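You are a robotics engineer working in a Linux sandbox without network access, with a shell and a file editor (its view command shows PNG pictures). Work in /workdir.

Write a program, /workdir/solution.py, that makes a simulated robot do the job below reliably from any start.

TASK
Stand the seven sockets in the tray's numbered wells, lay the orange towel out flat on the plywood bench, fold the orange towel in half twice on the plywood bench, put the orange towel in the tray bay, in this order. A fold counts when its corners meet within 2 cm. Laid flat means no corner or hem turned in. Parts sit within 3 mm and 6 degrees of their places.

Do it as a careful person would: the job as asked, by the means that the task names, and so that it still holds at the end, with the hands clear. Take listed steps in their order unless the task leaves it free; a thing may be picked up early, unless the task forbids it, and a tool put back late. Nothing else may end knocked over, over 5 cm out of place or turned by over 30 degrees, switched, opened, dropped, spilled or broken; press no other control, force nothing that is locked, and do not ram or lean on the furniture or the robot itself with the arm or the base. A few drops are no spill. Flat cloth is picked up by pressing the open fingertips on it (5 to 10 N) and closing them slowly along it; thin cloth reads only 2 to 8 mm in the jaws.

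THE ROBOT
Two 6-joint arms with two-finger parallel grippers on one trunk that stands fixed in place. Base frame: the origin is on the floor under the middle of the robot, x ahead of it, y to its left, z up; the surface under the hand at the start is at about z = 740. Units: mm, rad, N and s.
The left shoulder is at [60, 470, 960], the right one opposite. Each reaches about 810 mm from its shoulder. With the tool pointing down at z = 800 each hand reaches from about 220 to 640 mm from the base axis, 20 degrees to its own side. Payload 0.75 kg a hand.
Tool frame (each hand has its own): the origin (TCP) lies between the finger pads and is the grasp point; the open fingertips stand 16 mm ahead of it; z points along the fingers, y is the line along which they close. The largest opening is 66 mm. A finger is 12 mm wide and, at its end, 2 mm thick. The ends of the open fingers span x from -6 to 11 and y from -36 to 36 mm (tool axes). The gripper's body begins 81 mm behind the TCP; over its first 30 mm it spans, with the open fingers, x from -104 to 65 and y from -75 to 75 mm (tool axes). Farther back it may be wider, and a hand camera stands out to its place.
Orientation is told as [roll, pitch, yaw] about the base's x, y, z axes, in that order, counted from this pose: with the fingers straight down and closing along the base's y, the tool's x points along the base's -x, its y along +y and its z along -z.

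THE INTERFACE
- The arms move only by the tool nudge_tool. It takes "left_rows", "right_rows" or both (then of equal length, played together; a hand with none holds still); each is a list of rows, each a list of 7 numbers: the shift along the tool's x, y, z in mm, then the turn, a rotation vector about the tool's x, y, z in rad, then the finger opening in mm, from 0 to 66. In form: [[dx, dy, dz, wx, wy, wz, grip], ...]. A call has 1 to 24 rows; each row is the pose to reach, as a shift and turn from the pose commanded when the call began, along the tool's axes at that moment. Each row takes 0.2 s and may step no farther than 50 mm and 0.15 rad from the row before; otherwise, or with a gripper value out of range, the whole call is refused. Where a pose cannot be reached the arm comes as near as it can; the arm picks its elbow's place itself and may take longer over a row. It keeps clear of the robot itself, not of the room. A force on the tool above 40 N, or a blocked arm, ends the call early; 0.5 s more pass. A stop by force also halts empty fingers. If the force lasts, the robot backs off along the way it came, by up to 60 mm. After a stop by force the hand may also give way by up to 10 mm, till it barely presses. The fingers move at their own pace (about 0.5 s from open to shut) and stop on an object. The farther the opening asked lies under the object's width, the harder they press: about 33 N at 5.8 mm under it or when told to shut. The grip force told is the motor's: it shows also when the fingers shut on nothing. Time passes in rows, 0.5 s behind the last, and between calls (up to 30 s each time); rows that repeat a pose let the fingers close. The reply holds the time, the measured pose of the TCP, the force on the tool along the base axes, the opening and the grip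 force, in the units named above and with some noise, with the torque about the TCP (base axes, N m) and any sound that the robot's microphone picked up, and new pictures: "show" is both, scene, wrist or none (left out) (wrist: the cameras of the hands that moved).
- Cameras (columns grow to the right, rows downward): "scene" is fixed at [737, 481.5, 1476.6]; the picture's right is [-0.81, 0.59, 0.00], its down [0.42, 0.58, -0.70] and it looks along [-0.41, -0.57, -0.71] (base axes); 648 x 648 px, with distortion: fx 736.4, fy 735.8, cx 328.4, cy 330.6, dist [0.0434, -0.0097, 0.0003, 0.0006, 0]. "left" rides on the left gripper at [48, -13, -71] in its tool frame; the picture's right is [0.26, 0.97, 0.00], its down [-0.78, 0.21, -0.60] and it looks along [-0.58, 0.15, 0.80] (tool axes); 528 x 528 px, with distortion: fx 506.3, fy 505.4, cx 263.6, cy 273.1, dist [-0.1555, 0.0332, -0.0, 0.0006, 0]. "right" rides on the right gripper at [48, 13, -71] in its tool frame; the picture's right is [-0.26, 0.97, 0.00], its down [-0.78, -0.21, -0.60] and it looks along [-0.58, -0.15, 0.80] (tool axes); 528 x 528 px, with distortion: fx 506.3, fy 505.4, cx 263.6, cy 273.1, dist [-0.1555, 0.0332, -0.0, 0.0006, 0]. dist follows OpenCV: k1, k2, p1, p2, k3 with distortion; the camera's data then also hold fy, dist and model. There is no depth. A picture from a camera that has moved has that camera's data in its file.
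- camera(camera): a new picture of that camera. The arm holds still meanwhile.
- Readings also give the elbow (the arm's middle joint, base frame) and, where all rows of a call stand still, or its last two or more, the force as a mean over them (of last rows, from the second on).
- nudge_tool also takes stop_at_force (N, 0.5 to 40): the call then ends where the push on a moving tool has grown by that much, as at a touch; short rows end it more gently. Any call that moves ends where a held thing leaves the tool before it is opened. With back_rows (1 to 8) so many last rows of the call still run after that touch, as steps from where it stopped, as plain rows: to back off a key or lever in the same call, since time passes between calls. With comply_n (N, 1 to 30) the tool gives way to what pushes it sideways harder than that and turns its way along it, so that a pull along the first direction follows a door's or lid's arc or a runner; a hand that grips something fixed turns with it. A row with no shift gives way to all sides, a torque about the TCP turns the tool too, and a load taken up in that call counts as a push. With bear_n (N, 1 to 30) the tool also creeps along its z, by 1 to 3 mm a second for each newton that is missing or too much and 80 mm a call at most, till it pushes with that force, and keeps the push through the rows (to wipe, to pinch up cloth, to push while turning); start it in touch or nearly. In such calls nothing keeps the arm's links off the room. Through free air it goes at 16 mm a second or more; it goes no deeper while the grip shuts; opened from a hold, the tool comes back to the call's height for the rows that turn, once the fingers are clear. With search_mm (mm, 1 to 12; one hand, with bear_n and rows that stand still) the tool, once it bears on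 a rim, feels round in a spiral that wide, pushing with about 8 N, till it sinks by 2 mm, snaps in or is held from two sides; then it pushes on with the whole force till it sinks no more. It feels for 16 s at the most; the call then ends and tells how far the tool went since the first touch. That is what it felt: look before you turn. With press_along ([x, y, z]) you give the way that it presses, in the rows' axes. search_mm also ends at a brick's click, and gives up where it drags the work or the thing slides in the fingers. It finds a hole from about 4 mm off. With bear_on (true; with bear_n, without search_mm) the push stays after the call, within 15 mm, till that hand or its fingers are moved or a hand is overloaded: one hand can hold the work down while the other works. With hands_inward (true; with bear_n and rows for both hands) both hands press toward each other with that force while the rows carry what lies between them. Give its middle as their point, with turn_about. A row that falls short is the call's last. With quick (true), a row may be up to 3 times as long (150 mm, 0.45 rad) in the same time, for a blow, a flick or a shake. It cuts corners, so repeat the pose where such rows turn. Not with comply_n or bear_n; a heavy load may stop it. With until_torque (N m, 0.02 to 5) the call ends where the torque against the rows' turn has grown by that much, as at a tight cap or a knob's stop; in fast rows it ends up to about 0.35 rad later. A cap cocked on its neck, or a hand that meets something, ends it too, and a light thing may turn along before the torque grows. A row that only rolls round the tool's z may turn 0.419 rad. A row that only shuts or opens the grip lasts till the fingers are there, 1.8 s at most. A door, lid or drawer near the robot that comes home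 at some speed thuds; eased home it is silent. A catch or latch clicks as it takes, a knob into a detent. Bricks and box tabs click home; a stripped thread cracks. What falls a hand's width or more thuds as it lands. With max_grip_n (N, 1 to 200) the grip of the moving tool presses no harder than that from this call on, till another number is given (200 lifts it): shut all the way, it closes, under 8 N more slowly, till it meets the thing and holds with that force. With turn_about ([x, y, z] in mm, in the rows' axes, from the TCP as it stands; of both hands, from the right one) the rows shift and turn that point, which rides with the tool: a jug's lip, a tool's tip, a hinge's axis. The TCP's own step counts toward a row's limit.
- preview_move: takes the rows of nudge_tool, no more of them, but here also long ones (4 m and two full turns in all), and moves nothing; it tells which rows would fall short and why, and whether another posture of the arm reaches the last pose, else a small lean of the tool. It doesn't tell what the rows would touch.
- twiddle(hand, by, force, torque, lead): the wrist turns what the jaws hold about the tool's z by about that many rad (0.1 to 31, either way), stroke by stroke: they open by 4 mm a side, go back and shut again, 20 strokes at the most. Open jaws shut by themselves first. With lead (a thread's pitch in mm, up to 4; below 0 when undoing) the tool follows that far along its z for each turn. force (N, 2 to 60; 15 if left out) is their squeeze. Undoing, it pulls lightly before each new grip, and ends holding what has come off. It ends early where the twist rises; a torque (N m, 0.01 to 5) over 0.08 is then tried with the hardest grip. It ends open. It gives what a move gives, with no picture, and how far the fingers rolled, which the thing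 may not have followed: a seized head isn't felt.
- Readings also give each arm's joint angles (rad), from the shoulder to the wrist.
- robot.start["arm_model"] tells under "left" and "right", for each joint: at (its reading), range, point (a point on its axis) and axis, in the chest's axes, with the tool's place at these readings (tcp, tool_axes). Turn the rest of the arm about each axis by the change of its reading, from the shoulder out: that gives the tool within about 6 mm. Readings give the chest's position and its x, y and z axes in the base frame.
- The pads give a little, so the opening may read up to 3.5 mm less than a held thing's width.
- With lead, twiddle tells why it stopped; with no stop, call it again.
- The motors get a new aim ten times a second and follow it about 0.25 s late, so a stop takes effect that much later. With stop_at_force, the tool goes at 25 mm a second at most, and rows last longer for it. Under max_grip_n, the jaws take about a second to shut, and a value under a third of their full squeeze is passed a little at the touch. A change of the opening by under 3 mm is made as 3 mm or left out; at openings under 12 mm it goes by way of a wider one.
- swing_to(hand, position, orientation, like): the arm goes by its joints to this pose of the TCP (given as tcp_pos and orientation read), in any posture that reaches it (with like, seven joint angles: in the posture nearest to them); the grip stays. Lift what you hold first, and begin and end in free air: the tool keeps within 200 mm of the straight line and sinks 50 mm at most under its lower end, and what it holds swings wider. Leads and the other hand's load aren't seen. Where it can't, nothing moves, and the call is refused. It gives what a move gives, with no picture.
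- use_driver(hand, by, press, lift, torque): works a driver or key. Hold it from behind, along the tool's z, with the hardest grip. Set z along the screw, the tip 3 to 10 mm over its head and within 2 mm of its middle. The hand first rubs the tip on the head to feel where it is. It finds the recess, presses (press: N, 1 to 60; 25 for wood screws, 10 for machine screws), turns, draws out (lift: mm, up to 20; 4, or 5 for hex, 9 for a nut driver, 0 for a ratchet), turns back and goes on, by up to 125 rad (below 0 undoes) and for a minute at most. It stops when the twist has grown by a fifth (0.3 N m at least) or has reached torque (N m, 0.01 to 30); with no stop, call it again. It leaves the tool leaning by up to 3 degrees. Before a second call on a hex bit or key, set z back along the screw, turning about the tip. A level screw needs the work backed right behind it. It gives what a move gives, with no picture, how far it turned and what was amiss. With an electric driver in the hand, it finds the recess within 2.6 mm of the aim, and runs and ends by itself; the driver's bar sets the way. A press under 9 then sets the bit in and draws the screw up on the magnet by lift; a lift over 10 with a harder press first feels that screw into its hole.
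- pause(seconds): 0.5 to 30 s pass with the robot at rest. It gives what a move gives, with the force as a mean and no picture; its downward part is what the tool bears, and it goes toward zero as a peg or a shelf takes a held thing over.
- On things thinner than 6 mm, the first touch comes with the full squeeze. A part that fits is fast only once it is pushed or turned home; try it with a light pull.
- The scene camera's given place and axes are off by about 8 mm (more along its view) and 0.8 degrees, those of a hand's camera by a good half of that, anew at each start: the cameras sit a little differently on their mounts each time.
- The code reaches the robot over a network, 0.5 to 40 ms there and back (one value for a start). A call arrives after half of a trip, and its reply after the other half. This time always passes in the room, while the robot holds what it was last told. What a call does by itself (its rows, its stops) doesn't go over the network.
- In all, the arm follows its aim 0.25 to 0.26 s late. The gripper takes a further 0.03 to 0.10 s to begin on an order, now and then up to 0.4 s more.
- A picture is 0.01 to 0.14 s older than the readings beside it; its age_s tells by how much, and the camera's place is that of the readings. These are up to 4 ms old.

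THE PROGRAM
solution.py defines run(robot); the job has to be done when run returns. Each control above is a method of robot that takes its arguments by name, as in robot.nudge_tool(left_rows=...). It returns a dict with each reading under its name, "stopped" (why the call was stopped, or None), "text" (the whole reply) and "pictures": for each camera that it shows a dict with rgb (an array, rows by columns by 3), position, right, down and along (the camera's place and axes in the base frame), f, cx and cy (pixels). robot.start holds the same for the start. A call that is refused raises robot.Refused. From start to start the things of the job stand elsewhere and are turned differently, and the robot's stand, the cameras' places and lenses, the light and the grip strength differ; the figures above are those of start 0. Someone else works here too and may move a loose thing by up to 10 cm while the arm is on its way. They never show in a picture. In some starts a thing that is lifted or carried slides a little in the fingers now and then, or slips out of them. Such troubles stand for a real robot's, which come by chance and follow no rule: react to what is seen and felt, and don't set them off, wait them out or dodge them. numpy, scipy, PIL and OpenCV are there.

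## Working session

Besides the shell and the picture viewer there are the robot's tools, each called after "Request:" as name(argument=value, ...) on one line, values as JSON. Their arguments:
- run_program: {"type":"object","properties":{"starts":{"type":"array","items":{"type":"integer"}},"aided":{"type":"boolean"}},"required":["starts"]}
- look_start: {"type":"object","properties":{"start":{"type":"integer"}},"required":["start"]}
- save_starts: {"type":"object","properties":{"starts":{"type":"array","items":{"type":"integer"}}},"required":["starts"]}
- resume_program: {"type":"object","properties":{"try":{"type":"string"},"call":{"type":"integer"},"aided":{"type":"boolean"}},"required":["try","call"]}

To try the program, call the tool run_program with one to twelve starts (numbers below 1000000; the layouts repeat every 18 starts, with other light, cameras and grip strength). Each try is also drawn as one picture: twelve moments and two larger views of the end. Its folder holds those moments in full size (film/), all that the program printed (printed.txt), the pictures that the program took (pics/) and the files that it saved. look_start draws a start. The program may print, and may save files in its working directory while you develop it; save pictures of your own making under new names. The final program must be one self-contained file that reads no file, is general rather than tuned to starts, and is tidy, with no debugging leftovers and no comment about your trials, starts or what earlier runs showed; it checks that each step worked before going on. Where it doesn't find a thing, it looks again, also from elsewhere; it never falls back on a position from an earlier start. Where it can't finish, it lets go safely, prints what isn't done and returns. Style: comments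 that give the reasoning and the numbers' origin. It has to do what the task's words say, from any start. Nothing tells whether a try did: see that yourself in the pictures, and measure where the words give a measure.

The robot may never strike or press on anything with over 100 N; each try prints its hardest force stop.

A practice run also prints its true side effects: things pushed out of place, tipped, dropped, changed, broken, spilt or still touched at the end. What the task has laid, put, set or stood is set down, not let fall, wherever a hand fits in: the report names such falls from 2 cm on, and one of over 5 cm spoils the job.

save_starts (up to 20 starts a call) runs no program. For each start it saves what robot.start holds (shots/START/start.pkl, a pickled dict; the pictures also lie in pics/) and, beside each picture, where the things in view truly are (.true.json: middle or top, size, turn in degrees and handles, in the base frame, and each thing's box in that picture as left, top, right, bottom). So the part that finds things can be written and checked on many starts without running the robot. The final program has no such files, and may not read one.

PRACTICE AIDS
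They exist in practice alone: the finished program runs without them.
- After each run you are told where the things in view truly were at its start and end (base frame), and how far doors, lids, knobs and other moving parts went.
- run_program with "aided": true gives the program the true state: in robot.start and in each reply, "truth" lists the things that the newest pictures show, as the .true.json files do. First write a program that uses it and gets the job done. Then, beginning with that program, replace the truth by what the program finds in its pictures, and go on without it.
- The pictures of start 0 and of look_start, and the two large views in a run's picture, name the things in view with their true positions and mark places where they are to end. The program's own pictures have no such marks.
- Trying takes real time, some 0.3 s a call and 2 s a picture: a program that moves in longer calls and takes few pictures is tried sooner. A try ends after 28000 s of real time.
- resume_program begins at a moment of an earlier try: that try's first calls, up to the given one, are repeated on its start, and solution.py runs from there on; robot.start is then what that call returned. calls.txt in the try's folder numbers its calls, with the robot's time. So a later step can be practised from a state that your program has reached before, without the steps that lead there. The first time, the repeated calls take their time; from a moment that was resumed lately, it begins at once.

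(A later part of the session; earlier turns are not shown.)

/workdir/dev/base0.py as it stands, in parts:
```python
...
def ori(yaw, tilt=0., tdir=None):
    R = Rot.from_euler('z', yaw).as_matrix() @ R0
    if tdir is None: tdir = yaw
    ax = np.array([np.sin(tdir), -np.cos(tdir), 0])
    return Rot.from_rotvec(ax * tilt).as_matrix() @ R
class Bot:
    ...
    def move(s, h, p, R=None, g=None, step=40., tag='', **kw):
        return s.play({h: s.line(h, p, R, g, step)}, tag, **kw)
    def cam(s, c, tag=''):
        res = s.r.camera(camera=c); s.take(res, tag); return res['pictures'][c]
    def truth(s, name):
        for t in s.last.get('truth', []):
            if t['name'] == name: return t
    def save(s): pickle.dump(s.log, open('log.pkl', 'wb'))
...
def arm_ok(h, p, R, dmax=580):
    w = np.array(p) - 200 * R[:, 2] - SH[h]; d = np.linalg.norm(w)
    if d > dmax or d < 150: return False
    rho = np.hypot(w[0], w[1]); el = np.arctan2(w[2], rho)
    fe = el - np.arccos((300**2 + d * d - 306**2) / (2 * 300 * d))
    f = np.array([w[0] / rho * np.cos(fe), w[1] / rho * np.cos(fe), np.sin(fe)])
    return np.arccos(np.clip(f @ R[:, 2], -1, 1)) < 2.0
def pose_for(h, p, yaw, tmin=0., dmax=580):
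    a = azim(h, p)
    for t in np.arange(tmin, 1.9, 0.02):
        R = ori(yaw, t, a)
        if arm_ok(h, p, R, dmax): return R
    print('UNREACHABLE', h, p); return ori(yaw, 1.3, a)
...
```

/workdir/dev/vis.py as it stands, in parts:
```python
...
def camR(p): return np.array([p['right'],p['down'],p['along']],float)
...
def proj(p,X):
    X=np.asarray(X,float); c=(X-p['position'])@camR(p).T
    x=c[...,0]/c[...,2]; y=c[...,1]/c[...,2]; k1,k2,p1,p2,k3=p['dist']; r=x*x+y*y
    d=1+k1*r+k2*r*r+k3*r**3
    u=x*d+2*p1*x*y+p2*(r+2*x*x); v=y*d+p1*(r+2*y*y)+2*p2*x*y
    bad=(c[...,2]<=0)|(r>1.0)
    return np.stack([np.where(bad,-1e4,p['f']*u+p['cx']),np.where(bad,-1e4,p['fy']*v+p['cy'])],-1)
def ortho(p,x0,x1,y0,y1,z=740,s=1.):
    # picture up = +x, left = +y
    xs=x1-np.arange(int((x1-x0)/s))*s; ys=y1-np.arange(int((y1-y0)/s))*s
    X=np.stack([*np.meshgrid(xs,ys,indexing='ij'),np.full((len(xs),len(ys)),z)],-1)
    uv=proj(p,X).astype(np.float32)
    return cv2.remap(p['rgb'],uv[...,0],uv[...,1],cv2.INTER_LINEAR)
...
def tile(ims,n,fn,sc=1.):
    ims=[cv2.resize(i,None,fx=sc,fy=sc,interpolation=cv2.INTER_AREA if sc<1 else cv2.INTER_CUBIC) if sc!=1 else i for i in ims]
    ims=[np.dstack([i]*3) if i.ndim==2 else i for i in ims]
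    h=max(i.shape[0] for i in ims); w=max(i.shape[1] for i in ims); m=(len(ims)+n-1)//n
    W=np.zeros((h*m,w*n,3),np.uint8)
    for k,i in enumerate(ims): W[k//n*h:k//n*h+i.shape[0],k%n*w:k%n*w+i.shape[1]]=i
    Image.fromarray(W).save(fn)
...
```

View /tmp/b.png

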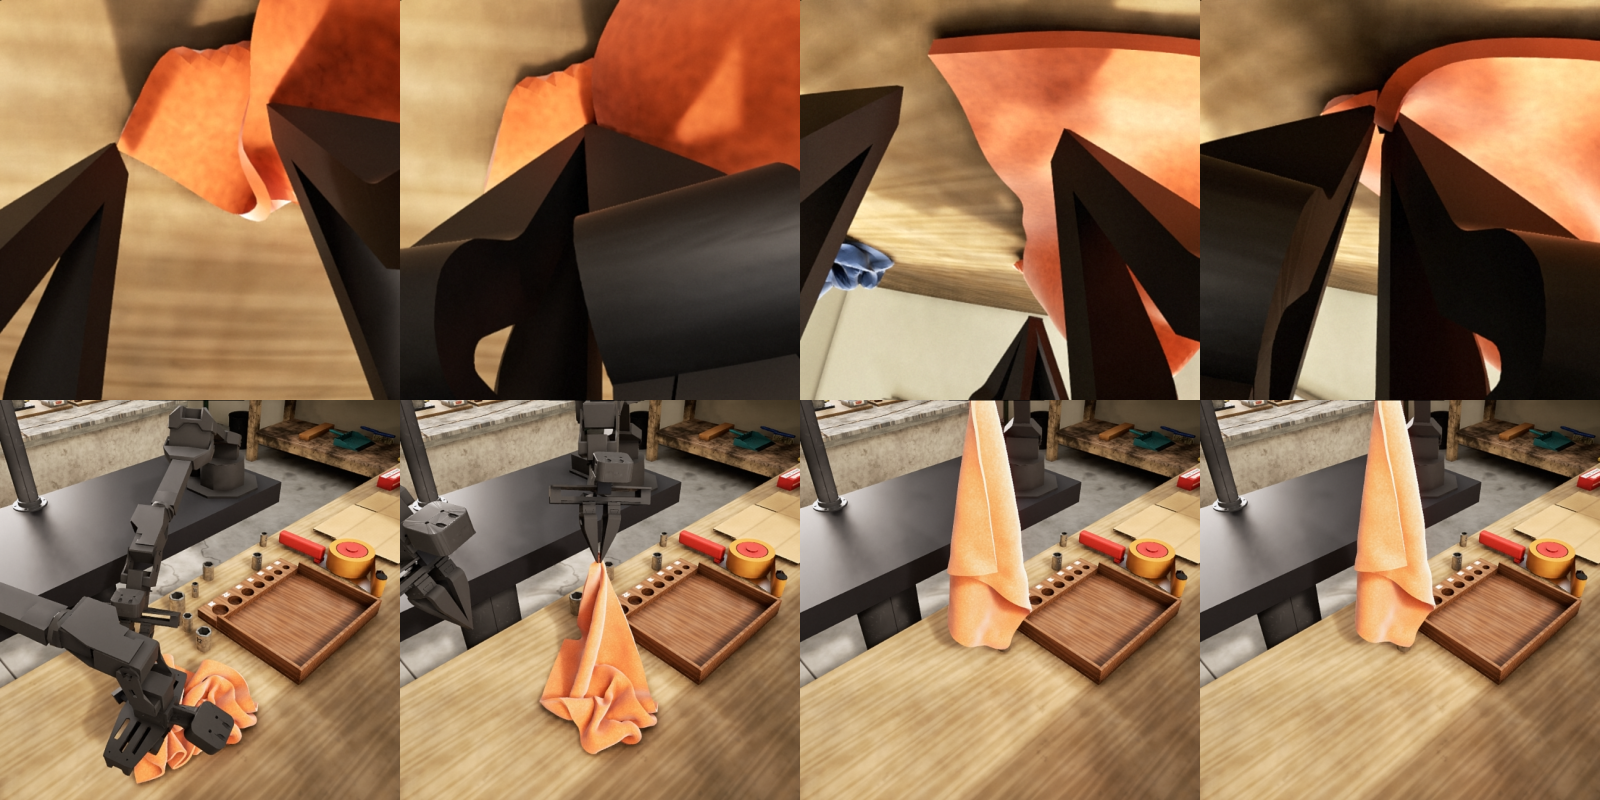

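```bash
cd /workdir && cat > dev/e3.py <<'EOF'
def run(robot):
    b = Bot(robot)
    rng = np.random.default_rng(1)
    try:
        t = np.array(b.truth('call-out tray')['centre'])
        for h, sg in (('left', 1), ('right', -1)):
            o = 'right' if h == 'left' else 'left'
            pp = [250, -sg * 380, 1050]
            b.move(o, pp, pose_for(o, pp, 0))
            k = 0
            while k < 22:
                tgt = t + [-105, rng.uniform(-50, 50) + (-40 if h == 'right' else 0), 10]
                yaw = rng.uniform(-1.0, 1.0) if k % 4 else rng.uniform(-2.2, 2.2)
                R = ori(yaw, rng.uniform(0, 0.6), rng.uniform(-np.pi, np.pi))
                al = R @ np.array([-0.45, 0.12 * sg, 0.88])
                if al[2] > -0.75: continue
                p = tgt - al * rng.uniform(220, 400) - R @ np.array([48, -13 * sg, -71])
                if p[2] < 870 or not arm_ok(h, p, R, 590) or p[0] < 200: continue
                b.move(h, p, R); 
                robot.pause(seconds=0.5)
                b.cam(h, 'cal'); k += 1
    finally:
        b.save()
EOF
cat dev/base0.py dev/e3.py > solution.py
```

```text
(no output)
```

Request:
run_program(starts=[7,13,0], aided=true)

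```text
start 7: the program ran to its end; ended at 139 s after 134 calls; force stops 0; side effects: none; picture: runs/004_start7/film.png
truly, at the start (base frame, mm): eleven millimetre socket middle [296.0, -11.0, 758.0], turned 20.0 degrees; thirteen millimetre socket middle [345.0, -321.0, 759.0], turned 14.0 degrees; fifteen millimetre socket middle [342.0, 53.0, 760.0], turned 80.0 degrees; seventeen millimetre socket middle [289.0, 154.0, 760.0], turned -101.0 degrees; nineteen millimetre socket middle [296.0, 104.0, 761.0], turned 170.0 degrees; twenty-two millimetre socket middle [310.0, -58.0, 762.0], turned -64.0 degrees; twenty-four millimetre socket middle [311.0, -169.0, 762.0], turned 144.0 degrees; orange towel middle [505.0, -298.0, 760.0], its own corners [[544.0, -317.0, 743.0], [581.0, -206.0, 743.0], [344.0, -308.0, 743.0], [519.0, -434.0, 743.0]], 27% lying open; plywood bench top [600.0, -140.0, 740.0], turned 90.0 degrees; tray bay top [527.0, 23.0, 748.0], turned -90.0 degrees; call-out tray middle [502.0, 23.0, 760.0], turned -90.0 degrees; red tape gun middle [459.0, 269.0, 769.0], turned 2.0 degrees
truly, at the end (base frame, mm): eleven millimetre socket middle [296.0, -11.0, 758.0], turned 20.0 degrees; thirteen millimetre socket middle [345.0, -321.0, 759.0], turned 14.0 degrees; fifteen millimetre socket middle [342.0, 53.0, 760.0], turned 80.0 degrees; seventeen millimetre socket middle [289.0, 154.0, 760.0], turned -101.0 degrees; nineteen millimetre socket middle [296.0, 104.0, 761.0], turned 170.0 degrees; twenty-two millimetre socket middle [310.0, -58.0, 762.0], turned -64.0 degrees; twenty-four millimetre socket middle [311.0, -169.0, 762.0], turned 144.0 degrees; orange towel middle [505.0, -298.0, 760.0], its own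 corners [[544.0, -317.0, 743.0], [581.0, -206.0, 743.0], [344.0, -308.0, 743.0], [519.0, -434.0, 743.0]], 27% lying open; plywood bench top [600.0, -140.0, 740.0], turned 90.0 degrees; tray bay top [527.0, 23.0, 748.0], turned -90.0 degrees; call-out tray middle [502.0, 23.0, 760.0], turned -90.0 degrees; red tape gun middle [459.0, 269.0, 769.0], turned 2.0 degrees
truly, parts that move: brown carton right wall turns from 90 (shut) to 0 (open) degrees: 2 at the start, 2 to 2 on the way, 2 at the end; brown carton back wall turns from 90 (shut) to 0 (open) degrees: 178 at the start, 178 to 178 on the way, 178 at the end; brown carton back top flap turns from 90 (shut) to 0 (open) degrees: 0 at the start, 0 to 0 on the way, 0 at the end; brown carton right bottom flap turns from 90 (shut) to 0 (open) degrees: -0 at the start, -0 to -0 on the way, -0 at the end; brown carton back bottom flap turns from 90 (shut) to 0 (open) degrees: 0 at the start, 0 to 0 on the way, 0 at the end
ap=66.0 gf=0.2 stop=None
[53] t=85.2  right p=[300.5  55.  946.1] cmd-p=[0.3 1.6 1.9] rot=[ 0.4  0.  -0.4] F=[-2.1, -4.5, -0.9] gap=66.0 gf=0.0 stop=None
[55] t=87.5  right p=[303.1 -45.5 911. ] cmd-p=[-2.5  0.3  8.8] rot=[1.  0.  0.1] F=[1.3, 4.0, -0.2] gap=66.0 gf=0.1 stop=None
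[57] t=90.0  right p=[289.4 -33.3 972.2] cmd-p=[-1.   2.2  0.8] rot=[-0.   0.2  0.1] F=[-2.3, -3.6, -1.1] gap=66.0 gf=0.0 stop=None
[59] t=92.2  right p=[317.2 -41.3 950.4] cmd-p=[-2.2  0.6  9.7] rot=[1.7 0.1 0.4] F=[2.4, 5.2, 0.6] gap=66.0 gf=0.0 stop=None
[61] t=94.3  right p=[295.9 -40.5 909.1] cmd-p=[-1.3  0.9  8.3] rot=[ 1.  -0.5 -0.4] F=[1.3, 4.3, -0.5] gap=66.0 gf=0.1 stop=None
[63] t=96.6  right p=[306.8  -2.  956.9] cmd-p=[-0.1  1.5 -0.8] rot=[ 0.4  0.7 -0.4] F=[-2.3, -5.5, -1.6] gap=66.0 gf=0.0 stop=None
[65] t=98.5  right p=[295.2 -15.9 970.9] cmd-p=[-0.5 -0.7  8.4] rot=[ 1.5 -0.2 -0.1] F=[2.1, 3.7, 1.4] gap=66.0 gf=0.0 stop=None
[67] t=101.0  right p=[256.9 -63.1 991.1] cmd-p=[ 0.1 -0.8  7.8] rot=[ 1.  -0.1  0.3] F=[1.9, 4.3, 1.1] gap=66.0 gf=0.0 stop=None
[69] t=103.2  right p=[322.5 -64.4 942.3] cmd-p=[0.4 4.5 0.3] rot=[0.3 0.6 0.1] F=[-1.9, -3.5, 0.7] gap=66.0 gf=0.0 stop=None
[71] t=105.9  right p=[325.9 -75.1 890. ] cmd-p=[-1.1 -1.8 -4.7] rot=[-0.4  0.2  0.6] F=[1.5, 0.8, 0.3] gap=66.0 gf=0.0 stop=None
[73] t=108.8  right p=[321.  -62.6 925.6] cmd-p=[0.9 2.3 6.7] rot=[ 1.1  0.1 -0.4] F=[-0.9, -1.2, -1.0] gap=66.0 gf=0.1 stop=None
[75] t=110.8  right p=[295.7 -55.2 962.6] cmd-p=[-0.1 -2.4  9.4] rot=[ 0.9 -0.   0.2] F=[1.6, 3.6, 1.6] gap=66.0 gf=0.1 stop=None
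[77] t=114.1  right p=[338.2 -13.6 917.5] cmd-p=[-0.9 -1.2 -3.4] rot=[ 0.   0.6 -0.7] F=[-0.6, 0.6, 0.8] gap=66.0 gf=0.1 stop=None
[79] t=119.1  right p=[ 399.8 -134.5  948.6] cmd-p=[-1.  -1.7  6. ] rot=[ 0.7 -0.5  0. ] F=[2.8, 2.2, 0.2] gap=66.0 gf=0.1 stop=None
[81] t=122.4  right p=[355.3 -30.2 963.4] cmd-p=[-1.2  0.4 -0.1] rot=[ 0.2  0.3 -0.2] F=[-4.0, -4.8, -1.5] gap=66.0 gf=0.1 stop=None
[83] t=124.9  right p=[ 413.8 -145.6 1028.8] cmd-p=[-2.9 -1.3  9.1] rot=[ 0.9 -0.9  0.3] F=[0.8, 0.5, -0.9] gap=66.0 gf=0.0 stop=None
[85] t=128.7  right p=[ 280.    13.8 1018.2] cmd-p=[3.2 0.6 2.6] rot=[ 0.4  0.3 -0.4] F=[-2.2, -3.9, -1.5] gap=66.0 gf=0.1 stop=None
[87] t=133.2  right p=[353.5 -61.6 901.7] cmd-p=[-0.5 -2.   1.9] rot=[ 0.3 -0.   0.4] F=[1.6, 2.1, 0.5] gap=66.0 gf=0.1 stop=None
[89] t=138.0  right p=[374.3 -20.  932.6] cmd-p=[ 1.2 -0.5 10.2] rot=[ 1.3 -0.5 -0.4] F=[2.5, 3.1, 0.7] gap=66.0 gf=0.1 stop=None

start 13: the program ran to its end; ended at 150 s after 134 calls; force stops 0; side effects: none; picture: runs/004_start13/film.png
truly, at the start (base frame, mm): eleven millimetre socket middle [300.0, 4.0, 758.0], turned 15.0 degrees; thirteen millimetre socket middle [299.0, -65.0, 759.0], turned 82.0 degrees; fifteen millimetre socket middle [304.0, 152.0, 760.0], turned 153.0 degrees; seventeen millimetre socket middle [314.0, 212.0, 760.0], turned -66.0 degrees; nineteen millimetre socket middle [284.0, 56.0, 761.0], turned 141.0 degrees; twenty-two millimetre socket middle [384.0, -125.0, 762.0], turned -111.0 degrees; twenty-four millimetre socket middle [304.0, -127.0, 762.0], turned -112.0 degrees; orange towel middle [533.0, -265.0, 762.0], its own corners [[567.0, -297.0, 743.0], [624.0, -198.0, 743.0], [384.0, -265.0, 744.0], [549.0, -397.0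, 743.0]], 26% lying open; plywood bench top [600.0, -90.0, 740.0], turned 90.0 degrees; tray bay top [527.0, 73.0, 748.0], turned -90.0 degrees; call-out tray middle [502.0, 73.0, 760.0], turned -90.0 degrees; red tape gun middle [458.0, 319.0, 769.0], turned 2.0 degrees
truly, at the end (base frame, mm): eleven millimetre socket middle [300.0, 4.0, 758.0], turned 15.0 degrees; thirteen millimetre socket middle [299.0, -65.0, 759.0], turned 82.0 degrees; fifteen millimetre socket middle [304.0, 152.0, 760.0], turned 153.0 degrees; seventeen millimetre socket middle [314.0, 212.0, 760.0], turned -66.0 degrees; nineteen millimetre socket middle [284.0, 56.0, 761.0], turned 141.0 degrees; twenty-two millimetre socket middle [384.0, -125.0, 762.0], turned -111.0 degrees; twenty-four millimetre socket middle [304.0, -127.0, 762.0], turned -112.0 degrees; orange towel middle [533.0, -265.0, 762.0], its own corners [[567.0, -297.0, 743.0], [624.0, -198.0, 743.0], [384.0, -265.0, 744.0], [549.0, -397.0, 743.0]], 26% lying open; plywood bench top [600.0, -90.0, 740.0], turned 90.0 degrees; tray bay top [527.0, 73.0, 748.0], turned -90.0 degrees; call-out tray middle [502.0, 73.0, 760.0], turned -90.0 degrees; brown carton right bottom flap middle [370.0, 490.0, 744.0], turned to -0.0 degrees (shut 90.0, open 0.0); brown carton back bottom flap middle [366.0, 525.0, 751.0], turned to 0.0 degrees (shut 90.0, open 0.0); red tape gun middle [458.0, 319.0, 769.0], turned 2.0 degrees; brown carton right wall middle [455.0, 490.0, 744.0], turned to 2.0 degrees (shut 90.0, open 0.0); brown carton back wall middle [455.0, 525.0, 751.0], turned to 178.0 degrees (shut 90.0, open 0.0)
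truly, parts that move: brown carton right bottom flap turns from 90 (shut) to 0 (open) degrees: -0 at the start, -0 to -0 on the way, -0 at the end; brown carton right wall turns from 90 (shut) to 0 (open) degrees: 2 at the start, 2 to 2 on the way, 2 at the end; brown carton back bottom flap turns from 90 (shut) to 0 (open) degrees: 0 at the start, 0 to 0 on the way, 0 at the end; brown carton back wall turns from 90 (shut) to 0 (open) degrees: 178 at the start, 178 to 178 on the way, 178 at the end; brown carton right top flap turns from 90 (shut) to 0 (open) degrees: -0 at the start, -0 to -0 on the way, -0 at the end
e
[53] t=85.1  right p=[282.  -37.9 949.5] cmd-p=[ 0.1 -1.1  6.8] rot=[ 1.5 -0.  -0.3] F=[0.7, 3.5, -0.4] gap=66.0 gf=0.1 stop=None
[55] t=89.2  right p=[348.1  23.9 917.5] cmd-p=[-1.7  2.3  0.9] rot=[ 0.2  0.  -0. ] F=[-2.2, -3.3, -0.8] gap=66.0 gf=0.0 stop=None
[57] t=91.6  right p=[357.8  68.  921.5] cmd-p=[-0.8  0.9  2.8] rot=[0.4 0.1 0.4] F=[-2.8, -5.2, -1.3] gap=66.0 gf=0.0 stop=None
[59] t=94.0  right p=[361.8 -48.6 948.7] cmd-p=[-1.3  1.1  8.1] rot=[ 1.3 -0.2  0. ] F=[1.9, 2.0, -0.5] gap=66.0 gf=0.0 stop=None
[61] t=96.8  right p=[347.5   9.4 970.8] cmd-p=[-0.1 -0.6  1.2] rot=[ 0.2 -0.1  0.3] F=[-3.7, -5.1, -1.8] gap=66.0 gf=0.0 stop=None
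[63] t=100.7  right p=[384.6  43.4 907.3] cmd-p=[0.1 1.3 0.5] rot=[ 0.5 -0.2  0.1] F=[-2.0, -4.0, -0.9] gap=66.0 gf=0.1 stop=None
[65] t=106.3  right p=[351.8 -15.4 883.7] cmd-p=[-0.7  1.4  9.5] rot=[ 0.9 -0.5  0.5] F=[-0.3, -0.3, -0.3] gap=66.0 gf=0.1 stop=None
[67] t=109.9  right p=[266.   38.3 945. ] cmd-p=[0.1 0.3 0.9] rot=[ 0.6  0.1 -0.2] F=[-1.0, -3.9, -0.1] gap=66.0 gf=0.1 stop=None
[69] t=111.7  right p=[274.4  58.9 940.8] cmd-p=[1.1 0.8 2.4] rot=[ 0.4  0.4 -0.5] F=[-1.6, -5.3, -1.4] gap=66.0 gf=0.1 stop=None
[71] t=116.4  right p=[ 449.1 -160.   967.3] cmd-p=[ 0.7 -0.7 -0.6] rot=[-0.1 -0.3  0.3] F=[-2.4, -1.5, -0.8] gap=66.0 gf=0.0 stop=None
[73] t=120.3  right p=[285.5  -5.2 938.8] cmd-p=[ 1.3  0.8 -0. ] rot=[ 0.3  0.  -0.2] F=[-1.2, -3.6, -0.1] gap=66.0 gf=0.0 stop=None
[75] t=123.5  right p=[ 367.1 -119.8  928.5] cmd-p=[0.7 1.8 0.5] rot=[0.1 0.1 0.3] F=[-1.9, -1.6, -0.4] gap=66.0 gf=0.0 stop=None
[77] t=125.7  right p=[338.6 -29.1 891.9] cmd-p=[5.6 3.1 0.4] rot=[-0.1 -0.2 -0.2] F=[-2.8, -3.7, 0.1] gap=66.0 gf=0.0 stop=None
[79] t=130.9  right p=[ 369.1  -45.6 1045.6] cmd-p=[-1.2 -2.   9. ] rot=[ 0.9 -0.6 -0.1] F=[3.4, 2.8, 0.2] gap=66.0 gf=0.0 stop=None
[81] t=135.3  right p=[234.    5.2 971.9] cmd-p=[1.2 0.2 1.1] rot=[ 0.2 -0.   0.3] F=[-1.3, -4.8, -1.4] gap=66.0 gf=0.1 stop=None
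[83] t=138.6  right p=[318.4  55.7 906.1] cmd-p=[ 1.6 -1.  -3.2] rot=[ 0.1  0.2 -0.3] F=[-0.1, 0.5, 1.8] gap=66.0 gf=0.1 stop=None
[85] t=142.6  right p=[ 282.9 -107.2 1020.3] cmd-p=[-0.3 -4.7  5.2] rot=[0.5 0.3 0. ] F=[0.5, 2.7, -0.1] gap=66.0 gf=0.1 stop=None
[87] t=145.2  right p=[ 375.6 -113.7 1035.6] cmd-p=[-1.4  1.3  2.4] rot=[ 0.2  0.3 -0.1] F=[-3.0, -3.1, -1.1] gap=66.0 gf=0.2 stop=None
[89] t=148.9  right p=[315.2  46.4 940.1] cmd-p=[-0.2 -1.4  0.3] rot=[ 0.2  0.2 -0.5] F=[-1.8, -4.5, -0.9] gap=66.0 gf=0.0 stop=None

start 0: the program ran to its end; ended at 144 s after 134 calls; force stops 0; side effects: none; picture: runs/004_start0/film.png
truly, at the start (base frame, mm): eleven millimetre socket middle [329.0, 24.0, 758.0], turned -109.0 degrees; thirteen millimetre socket middle [319.0, -224.0, 759.0], turned -147.0 degrees; fifteen millimetre socket middle [295.0, 210.0, 760.0], turned -49.0 degrees; seventeen millimetre socket middle [326.0, 152.0, 760.0], turned 106.0 degrees; nineteen millimetre socket middle [317.0, 74.0, 761.0], turned 0.0 degrees; twenty-two millimetre socket middle [310.0, 261.0, 762.0], turned -85.0 degrees; twenty-four millimetre socket middle [315.0, -83.0, 762.0], turned 14.0 degrees; orange towel middle [524.0, -190.0, 761.0], its own corners [[568.0, -199.0, 743.0], [568.0, -84.0, 743.0], [385.0, -269.0, 743.0], [617.0, -289.0, 743.0]], 27% lying open; plywood bench top [600.0, -40.0, 740.0], turned 90.0 degrees; tray bay top [527.0, 123.0, 748.0], turned -90.0 degrees; call-out tray middle [502.0, 123.0, 760.0], turned -90.0 degrees; red tape gun middle [459.0, 369.0, 769.0], turned 2.0 degrees
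truly, at the end (base frame, mm): eleven millimetre socket middle [329.0, 24.0, 758.0], turned -109.0 degrees; thirteen millimetre socket middle [319.0, -224.0, 759.0], turned -147.0 degrees; fifteen millimetre socket middle [295.0, 210.0, 760.0], turned -49.0 degrees; seventeen millimetre socket middle [326.0, 152.0, 760.0], turned 106.0 degrees; nineteen millimetre socket middle [317.0, 74.0, 761.0], turned 0.0 degrees; twenty-two millimetre socket middle [310.0, 261.0, 762.0], turned -85.0 degrees; twenty-four millimetre socket middle [315.0, -83.0, 762.0], turned 14.0 degrees; orange towel middle [524.0, -190.0, 761.0], its own corners [[568.0, -199.0, 743.0], [568.0, -84.0, 743.0], [385.0, -269.0, 743.0], [617.0, -289.0, 743.0]], 27% lying open; plywood bench top [600.0, -40.0, 740.0], turned 90.0 degrees; tray bay top [527.0, 123.0, 748.0], turned -90.0 degrees; call-out tray middle [502.0, 123.0, 760.0], turned -90.0 degrees; red tape gun middle [459.0, 369.0, 769.0], turned 2.0 degrees; brown carton right wall middle [455.0, 540.0, 744.0], turned to 2.0 degrees (shut 90.0, open 0.0); brown carton back wall middle [455.0, 575.0, 751.0], turned to 178.0 degrees (shut 90.0, open 0.0)
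truly, parts that move: brown carton right wall turns from 90 (shut) to 0 (open) degrees: 2 at the start, 2 to 2 on the way, 2 at the end; brown carton right bottom flap turns from 90 (shut) to 0 (open) degrees: -0 at the start, -0 to -0 on the way, -0 at the end; brown carton back bottom flap turns from 90 (shut) to 0 (open) degrees: 0 at the start, 0 to 0 on the way, 0 at the end; brown carton back top flap turns from 90 (shut) to 0 (open) degrees: 0 at the start, 0 to 0 on the way, 0 at the end; brown carton back wall turns from 90 (shut) to 0 (open) degrees: 178 at the start, 178 to 178 on the way, 178 at the end
0 stop=None
[53] t=83.8  right p=[304.3  61.5 899. ] cmd-p=[-0.5  1.5  0.5] rot=[ 0.2  0.1 -0. ] F=[-1.5, -4.4, -0.6] gap=66.0 gf=0.0 stop=None
[55] t=87.4  right p=[437.4  -0.3 940.2] cmd-p=[-0.8  3.7 16.2] rot=[ 1.8 -0.7 -0.4] F=[0.0, -0.8, -2.0] gap=66.0 gf=0.1 stop=None
[57] t=90.8  right p=[333.2  97.1 892.4] cmd-p=[ 1.5 -1.   1. ] rot=[0.2 0.  0.1] F=[-2.5, -4.6, -0.7] gap=66.0 gf=0.0 stop=None
[59] t=95.0  right p=[351.7  34.5 888.5] cmd-p=[-0.6  1.5  4.7] rot=[0.7 0.1 0.1] F=[-1.7, -2.6, -1.8] gap=66.0 gf=0.1 stop=None
[61] t=98.6  right p=[265.6  87.8 944.8] cmd-p=[0.5 0.8 1.1] rot=[ 0.4  0.3 -0.6] F=[-1.4, -5.6, -0.3] gap=66.0 gf=0.1 stop=None
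[63] t=100.8  right p=[249.8  30.6 947.4] cmd-p=[ 0.1 -1.   7.7] rot=[ 1.3  0.  -0.1] F=[1.9, 4.2, 0.5] gap=66.0 gf=0.1 stop=None
[65] t=103.0  right p=[348.6  23.3 914.3] cmd-p=[-2.3  4.4 -0.1] rot=[0.5 0.7 0.3] F=[-1.5, -2.8, -0.3] gap=66.0 gf=0.0 stop=None
[67] t=105.4  right p=[285.3  45.4 938.9] cmd-p=[ 1.5  0.2 -0.1] rot=[ 0.   0.1 -0. ] F=[-1.3, -3.3, -0.1] gap=66.0 gf=0.0 stop=None
[69] t=108.7  right p=[367.2 -70.3 929.8] cmd-p=[ 0.6  2.3 -0.8] rot=[0.3 0.5 0.2] F=[-4.1, -3.2, -0.6] gap=66.0 gf=0.0 stop=None
[71] t=112.1  right p=[401.3   4.  896.2] cmd-p=[ 0.2  1.5 -0.7] rot=[ 0.3 -0.1  0.2] F=[-3.3, -5.3, -0.2] gap=66.0 gf=0.1 stop=None
[73] t=117.7  right p=[ 290.3  -21.  1023.4] cmd-p=[-0.7 -1.2  6.8] rot=[ 0.9 -0.1 -0.4] F=[1.8, 2.5, 1.7] gap=66.0 gf=0.0 stop=None
[75] t=121.7  right p=[ 281.5  -63.  1025.7] cmd-p=[ 1.1  1.1 -0.2] rot=[0.2 0.1 0.4] F=[-1.0, -3.2, -1.8] gap=66.0 gf=0.1 stop=None
[77] t=124.3  right p=[345.5  27.7 925.8] cmd-p=[1.1 2.8 0.3] rot=[ 0.8  0.5 -0.4] F=[-2.4, -3.1, -0.4] gap=66.0 gf=0.0 stop=None
[79] t=126.5  right p=[302.3  16.6 921.7] cmd-p=[-1.8 -0.9  8.9] rot=[ 1.  -0.5 -0.4] F=[1.7, 3.4, 0.6] gap=66.0 gf=0.0 stop=None
[81] t=128.9  right p=[245.5  33.4 983.7] cmd-p=[3.3 0.  0.7] rot=[ 0.   0.1 -0.2] F=[-2.1, -3.6, -0.4] gap=66.0 gf=0.1 stop=None
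[83] t=131.5  right p=[ 406.3  -88.6 1002.6] cmd-p=[-3.4  4.8 -1. ] rot=[0.6 0.3 1.2] F=[-3.2, -2.7, -1.4] gap=66.0 gf=0.1 stop=None
[85] t=133.8  right p=[319.2  19.5 951.3] cmd-p=[ 1.  -2.7 10.8] rot=[ 1.2 -0.9 -0.7] F=[2.6, 5.3, -0.2] gap=66.0 gf=0.1 stop=None
[87] t=138.7  right p=[428.5  27.8 930.5] cmd-p=[ 1.9  1.4 -0.9] rot=[ 0.2  0.2 -0.5] F=[-3.3, -3.2, -0.2] gap=66.0 gf=0.1 stop=None
[89] t=143.0  right p=[254.2  66.  962.9] cmd-p=[ 1.1 -2.1  1.7] rot=[0.3 0.1 0.2] F=[0.2, -1.4, -0.5] gap=66.0 gf=0.0 stop=None
```

```bash
cd /workdir; ls runs
```

```text
002_start0
003_start6
004_start0
004_start13
004_start7
```

```bash
cd /workdir/dev; cat > c1.py <<'EOF'
from vis import *
import pickle
def cal(s,run='004'):
    L=pickle.load(open(f'../runs/{run}_start{s}/log.pkl','rb'))
    out=[]
    for e in L:
        if e['tag']=='cal':
            h=list(e['res']['pictures'])[0]; out.append((h,e['res']['pictures'][h],e['res'],e['cmd'][h]))
    return out
if __name__=='__main__':
    C=cal(7)
    B=(330,480,-150,200)
    tile([ortho(p,*B,z=770,s=1.) for h,p,r,c in C[::2]][:20],4,'/tmp/a.png')
EOF
python3 c1.py
```

```text
(no output)
```

View /tmp/a.png

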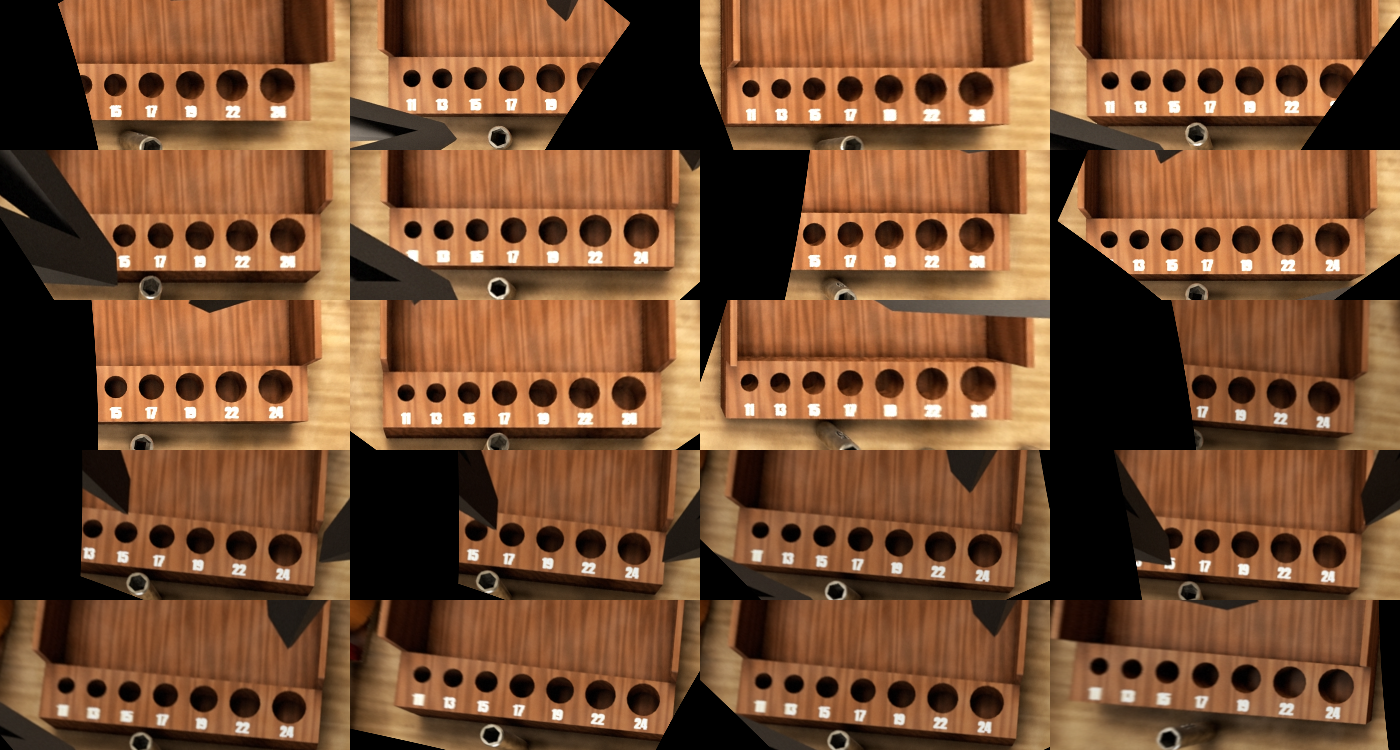

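```bash
cd /workdir/dev; cat > c2.py <<'EOF'
from c1 import *
from scipy.spatial.transform import Rotation as Rot
from scipy.optimize import least_squares
from scipy.ndimage import map_coordinates, gaussian_filter
np.set_printoptions(precision=2,suppress=True,linewidth=200)
# tray frame: origin under the tray's middle on the bench
M=dict(xw=-92.,zs=30.,xs=-77.,y=np.array([121,90.,56.3,19.6,-20,-63,-109.])-0,r=np.array([8.9,10.2,11.6,13,14.4,16.2,17.6]))
def pack(M): return np.r_[M['xw'],M['zs'],M['xs'],M['y'],M['r']]
def unpack(v): return dict(xw=v[0],zs=v[1],xs=v[2],y=v[3:10],r=v[10:17])
def edges(M):
    P=[];N=[];S=[]
    a=np.arange(24)*np.pi/12; u=np.c_[np.cos(a),np.sin(a),0*a]
    for y,r in zip(M['y'],M['r']): P.append([M['xw'],y,M['zs']]+r*u);N.append(u);S+= [1]*24
    def seg(a,b,n,k):
        t=np.linspace(.08,.92,k)[:,None]; P.append(np.array(a)*(1-t)+np.array(b)*t); N.append(np.tile(n,(k,1))); S.extend([0]*k)
    z=M['zs']
    seg([-135,-145,z],[-135,145,z],[1,0,0],24); seg([M['xs'],-130,z],[M['xs'],130,z],[1,0,0],24)
    for s in(-1,1):
        seg([-135,145*s,z],[M['xs']-8,145*s,z],[0,1,0],8)
        seg([M['xs'],145*s,40],[135,145*s,40],[0,1,0],16); seg([M['xs'],137*s,40],[127,137*s,40],[0,1,0],16)
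    seg([135,-145,40],[135,145,40],[1,0,0],20); seg([127,-137,40],[127,137,40],[1,0,0],20)
    return np.vstack(P),np.vstack(N).astype(float),np.array(S)
def moved(p,v,c):
    q=dict(p); D=Rot.from_rotvec(v[:3]).as_matrix(); R=camR(p)@D.T
    q['right'],q['down'],q['along']=R; q['position']=c+D@(p['position']-c)+v[3:]; return q
def logi(rgb): return gaussian_filter(np.log(rgb.astype(np.float32)@np.array([.5,.35,.15],np.float32)+12),0.8)
def coarse(p,M,T):
    B=(T[0]-230,T[0]+30,T[1]-230,T[1]+230); im=ortho(p,*B,z=740+M['zs']); ok=im.max(2)>0
    g=np.log(im.astype(np.float32).mean(2)+12); w=ok.astype(np.float32)
    g=(g-cv2.GaussianBlur(g*w,(0,0),14)/(cv2.GaussianBlur(w,(0,0),14)+1e-3))*w
    best=(-1e9,)
    for ang in np.radians(np.arange(-10,10.1,1)):
      for sc in(.94,.97,1,1.03):
        t=np.zeros((100,300),np.float32); c,s=np.cos(ang),np.sin(ang)
        for y,r in zip(M['y'],M['r']):
            for dx,rr,val in((0,r+4,.6),(0,r,-1),(-32,6,1.)):
                X=sc*(c*dx-s*y);Y=sc*(s*dx+c*y); cv2.circle(t,(int((150-Y)*8),int((40-X)*8)),int(rr*sc*8),val,-1,cv2.LINE_AA,3)
        m=cv2.matchTemplate(g,t,cv2.TM_CCORR)/sc**2; _,v,_,l=cv2.minMaxLoc(m)
        if v>best[0]: best=(v,ang,sc,B[1]-l[1]-40,B[3]-l[0]-150)
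    v,ang,sc,x,y=best; c=np.array([x,y,740+M['zs']])
    q=moved(p,np.r_[0,0,-ang,T[0]+M['xw']-x,T[1]-y,0],c); c2=np.array([T[0]+M['xw'],T[1],c[2]])
    q['position']=c2+(q['position']-c2)/sc
    return q
def match(q,g,P,N,S,rng):
    uv=proj(q,P); t=proj(q,P+np.cross([0,0,1.],N)*.5)-uv; n=np.c_[t[:,1],-t[:,0]]; n/=np.linalg.norm(n,axis=1)[:,None]+1e-9
    n*=np.sign(((proj(q,P+N*.5)-uv)*n).sum(1))[:,None]
    k=np.arange(-rng-1,rng+1.01,.5); pts=uv[:,None]+k[None,:,None]*n[:,None]
    v=map_coordinates(g,[pts[...,1],pts[...,0]],order=1,cval=np.nan); d=v[:,2:]-v[:,:-2]
    d=np.where(S[:,None]!=0,d*S[:,None],abs(d)); ok=np.isfinite(d).all(1); d=np.nan_to_num(d)
    i=d[:,1:-1].argmax(1)+1; r=np.arange(len(i)); a,b,c=d[r,i-1],d[r,i],d[r,i+1]
    off=k[1:-1][i]+.5*np.clip(.5*(a-c)/(a-2*b+c-1e-9),-1,1)
    ok&=(b>.04)&(b>=a)&(b>=c)
    return ok,uv+off[:,None]*n,n
def refine(q,g,M,T,rs=(8,6,4,3,2)):
    P,N,S=edges(M); P=P+[T[0],T[1],740]; c=np.array([T[0]-90,T[1],770])
    for rng in rs:
        ok,m,n=match(q,g,P,N,S,rng)
        f=lambda v:np.r_[((proj(moved(q,v,c),P[ok])-m[ok])*n[ok]).sum(1),v[:3]*5,v[3:]*.02]
        s=least_squares(f,np.zeros(6),loss='cauchy',f_scale=rng/4,x_scale=[.01]*3+[1]*3); q=moved(q,s.x,c)
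    return q,ok,m,n,s.fun[:-6]
if __name__=='__main__':
    D=[]
    for s in(7,13,0):
        T=truth(s)['call-out tray']['centre']
        for h,p,r,c in cal(s): D.append(dict(s=s,h=h,p=p,r=r,cmd=c,T=T,g=logi(p['rgb']),q=coarse(p,M,T)))
    for it in range(5):
        for d in D: d['q'],d['ok'],d['m'],d['n'],d['res']=refine(d['q'],d['g'],M,d['T'],(8,6,4,3) if it<3 else (4,3,2))
        good=[d for d in D if (abs(d['res'])<1).sum()>170]
        # joint step with the poses eliminated
        H=np.zeros((17,17));gr=np.zeros(17);v0=pack(M)
        for d in good:
            ok=d['ok'];c=np.array([d['T'][0]-90,d['T'][1],770]);O=[d['T'][0],d['T'][1],740]
            f=lambda x:((proj(moved(d['q'],x[:6],c),edges(unpack(v0+x[6:]))[0][ok]+O)-d['m'][ok])*d['n'][ok]).sum(1)
            r0=f(np.zeros(23));J=np.array([(f(np.eye(23)[i]*1e-4)-r0)/1e-4 for i in range(23)]).T
            w=1/np.sqrt(1+(r0/.7)**2);J*=w[:,None];r0=r0*w;Q=np.linalg.qr(J[:,:6])[0];B=J[:,6:]-Q@(Q.T@J[:,6:]);H+=B.T@B;gr+=B.T@r0
        M=unpack(v0-1.5*np.linalg.solve(H,gr)*(1 if it<4 else .67)); print(len(good),pack(M))
    for d in D: d.pop('g')
    pickle.dump((M,D),open('/tmp/c2.pkl','wb'))
    ims=[]
    for d in D[::11]:
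        im=d['p']['rgb'].copy()
        for u in proj(d['q'],edges(M)[0]+[d['T'][0],d['T'][1],740]):
            if abs(u).max()<2000: cv2.circle(im,tuple(np.int32(u*8)),8,(0,255,0),-1,cv2.LINE_AA,3)
        ims.append(im)
    tile(ims[:6],3,'/tmp/a.png')
EOF
time python3 c2.py
```

```text
56 [ -91.89   28.59  -77.05  121.33   90.22   56.24   19.38  -20.47  -63.4  -109.72    8.51    9.78   11.28   12.8    14.32   16.02   17.71]
83 [ -91.73   27.47  -77.18  121.1    89.98   56.02   19.12  -20.81  -63.89 -110.38    8.47    9.8    11.28   12.79   14.3    16.03   17.72]
85 [ -91.54   25.96  -77.29  120.89   89.76   55.76   18.81  -21.16  -64.28 -110.86    8.47    9.8    11.28   12.79   14.31   16.04   17.74]
94 [ -91.37   24.58  -77.19  120.77   89.63   55.61   18.65  -21.34  -64.48 -111.1     8.47    9.79   11.27   12.79   14.31   16.04   17.75]
93 [ -91.29   23.73  -77.12  120.75   89.6    55.57   18.6   -21.41  -64.56 -111.17    8.47    9.79   11.28   12.8    14.32   16.05   17.75]
real	0m42.890s
user	0m42.520s
sys	0m0.580s
```

View /tmp/a.png

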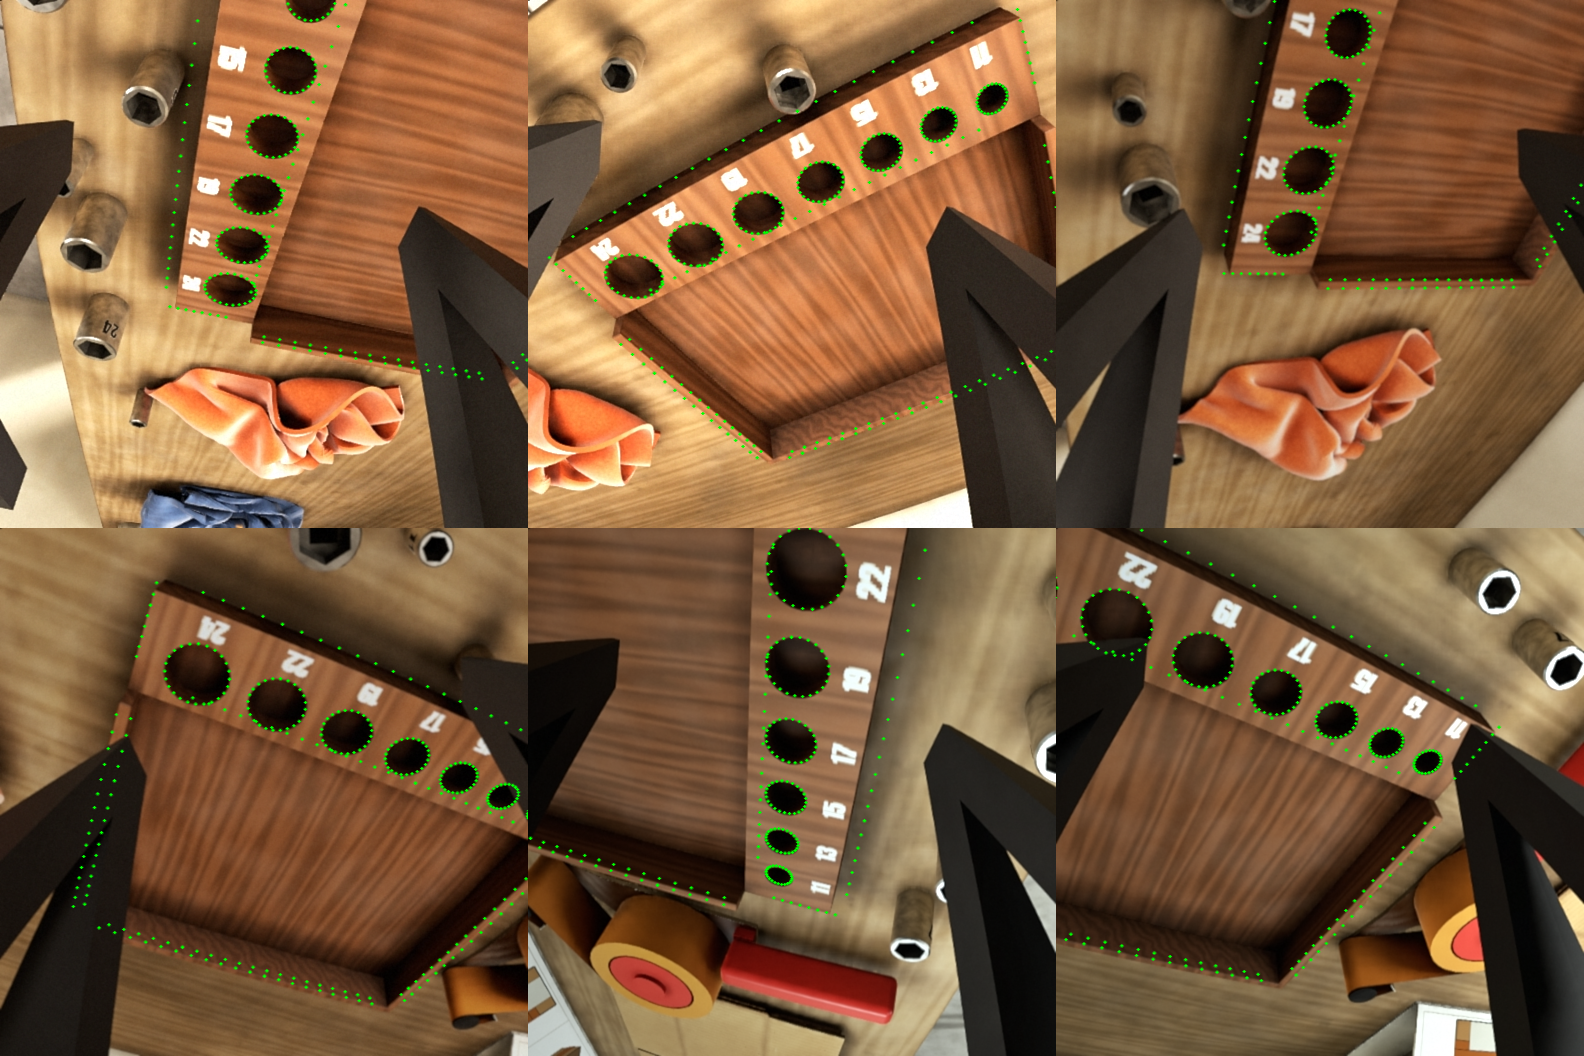

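```bash
cd /workdir/dev; sed -i 's/^M=dict.*/M=dict(xw=-98.,zs=26.,xs=-77.,y=(np.array([120.75,89.6,55.57,18.6,-21.41,-64.56,-111.17])-0.5)*1.015,r=np.array([8.47,9.79,11.28,12.8,14.32,16.05,17.75])*1.015)/; s/(-32,6,1.)/(-28,6,1.)/; s/for it in range(5)/for it in range(10)/; s/(1 if it<4 else .67)/(1 if it<9 else .67)/; s/(8,6,4,3) if it<3/(8,6,4,3) if it<6/' c2.py; time python3 c2.py
```

```text
93 [ -98.7    27.29  -76.32  121.14   89.83   55.6    18.33  -22.04  -65.64 -112.74    8.52    9.86   11.38   12.91   14.46   16.23   17.95]
111 [ -98.79   28.21  -76.81  120.67   89.51   55.43   18.33  -21.85  -65.23 -112.14    8.48    9.8    11.33   12.86   14.4    16.13   17.86]
113 [ -98.9    28.59  -76.93  120.56   89.52   55.53   18.52  -21.56  -64.8  -111.52    8.45    9.78   11.29   12.82   14.35   16.08   17.79]
113 [ -98.91   28.61  -76.95  120.57   89.53   55.56   18.56  -21.49  -64.69 -111.33    8.45    9.77   11.29   12.81   14.34   16.07   17.76]
113 [ -98.93   28.42  -76.97  120.55   89.51   55.53   18.53  -21.51  -64.69 -111.3     8.45    9.77   11.29   12.81   14.33   16.06   17.74]
113 [ -98.92   28.24  -76.95  120.57   89.53   55.54   18.53  -21.51  -64.68 -111.28    8.45    9.78   11.29   12.82   14.34   16.06   17.74]
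113 [ -98.92   28.16  -76.94  120.58   89.52   55.51   18.51  -21.53  -64.69 -111.28    8.46    9.78   11.3    12.82   14.34   16.06   17.74]
113 [ -98.92   28.1   -76.94  120.59   89.52   55.52   18.51  -21.53  -64.69 -111.28    8.46    9.78   11.3    12.82   14.34   16.06   17.75]
113 [ -98.91   28.06  -76.93  120.59   89.53   55.53   18.52  -21.51  -64.68 -111.28    8.46    9.78   11.3    12.82   14.34   16.06   17.75]
113 [ -98.91   28.04  -76.93  120.59   89.53   55.53   18.52  -21.52  -64.69 -111.28    8.46    9.78   11.3    12.82   14.34   16.06   17.75]
real	0m57.572s
user	0m57.312s
sys	0m0.508s
```

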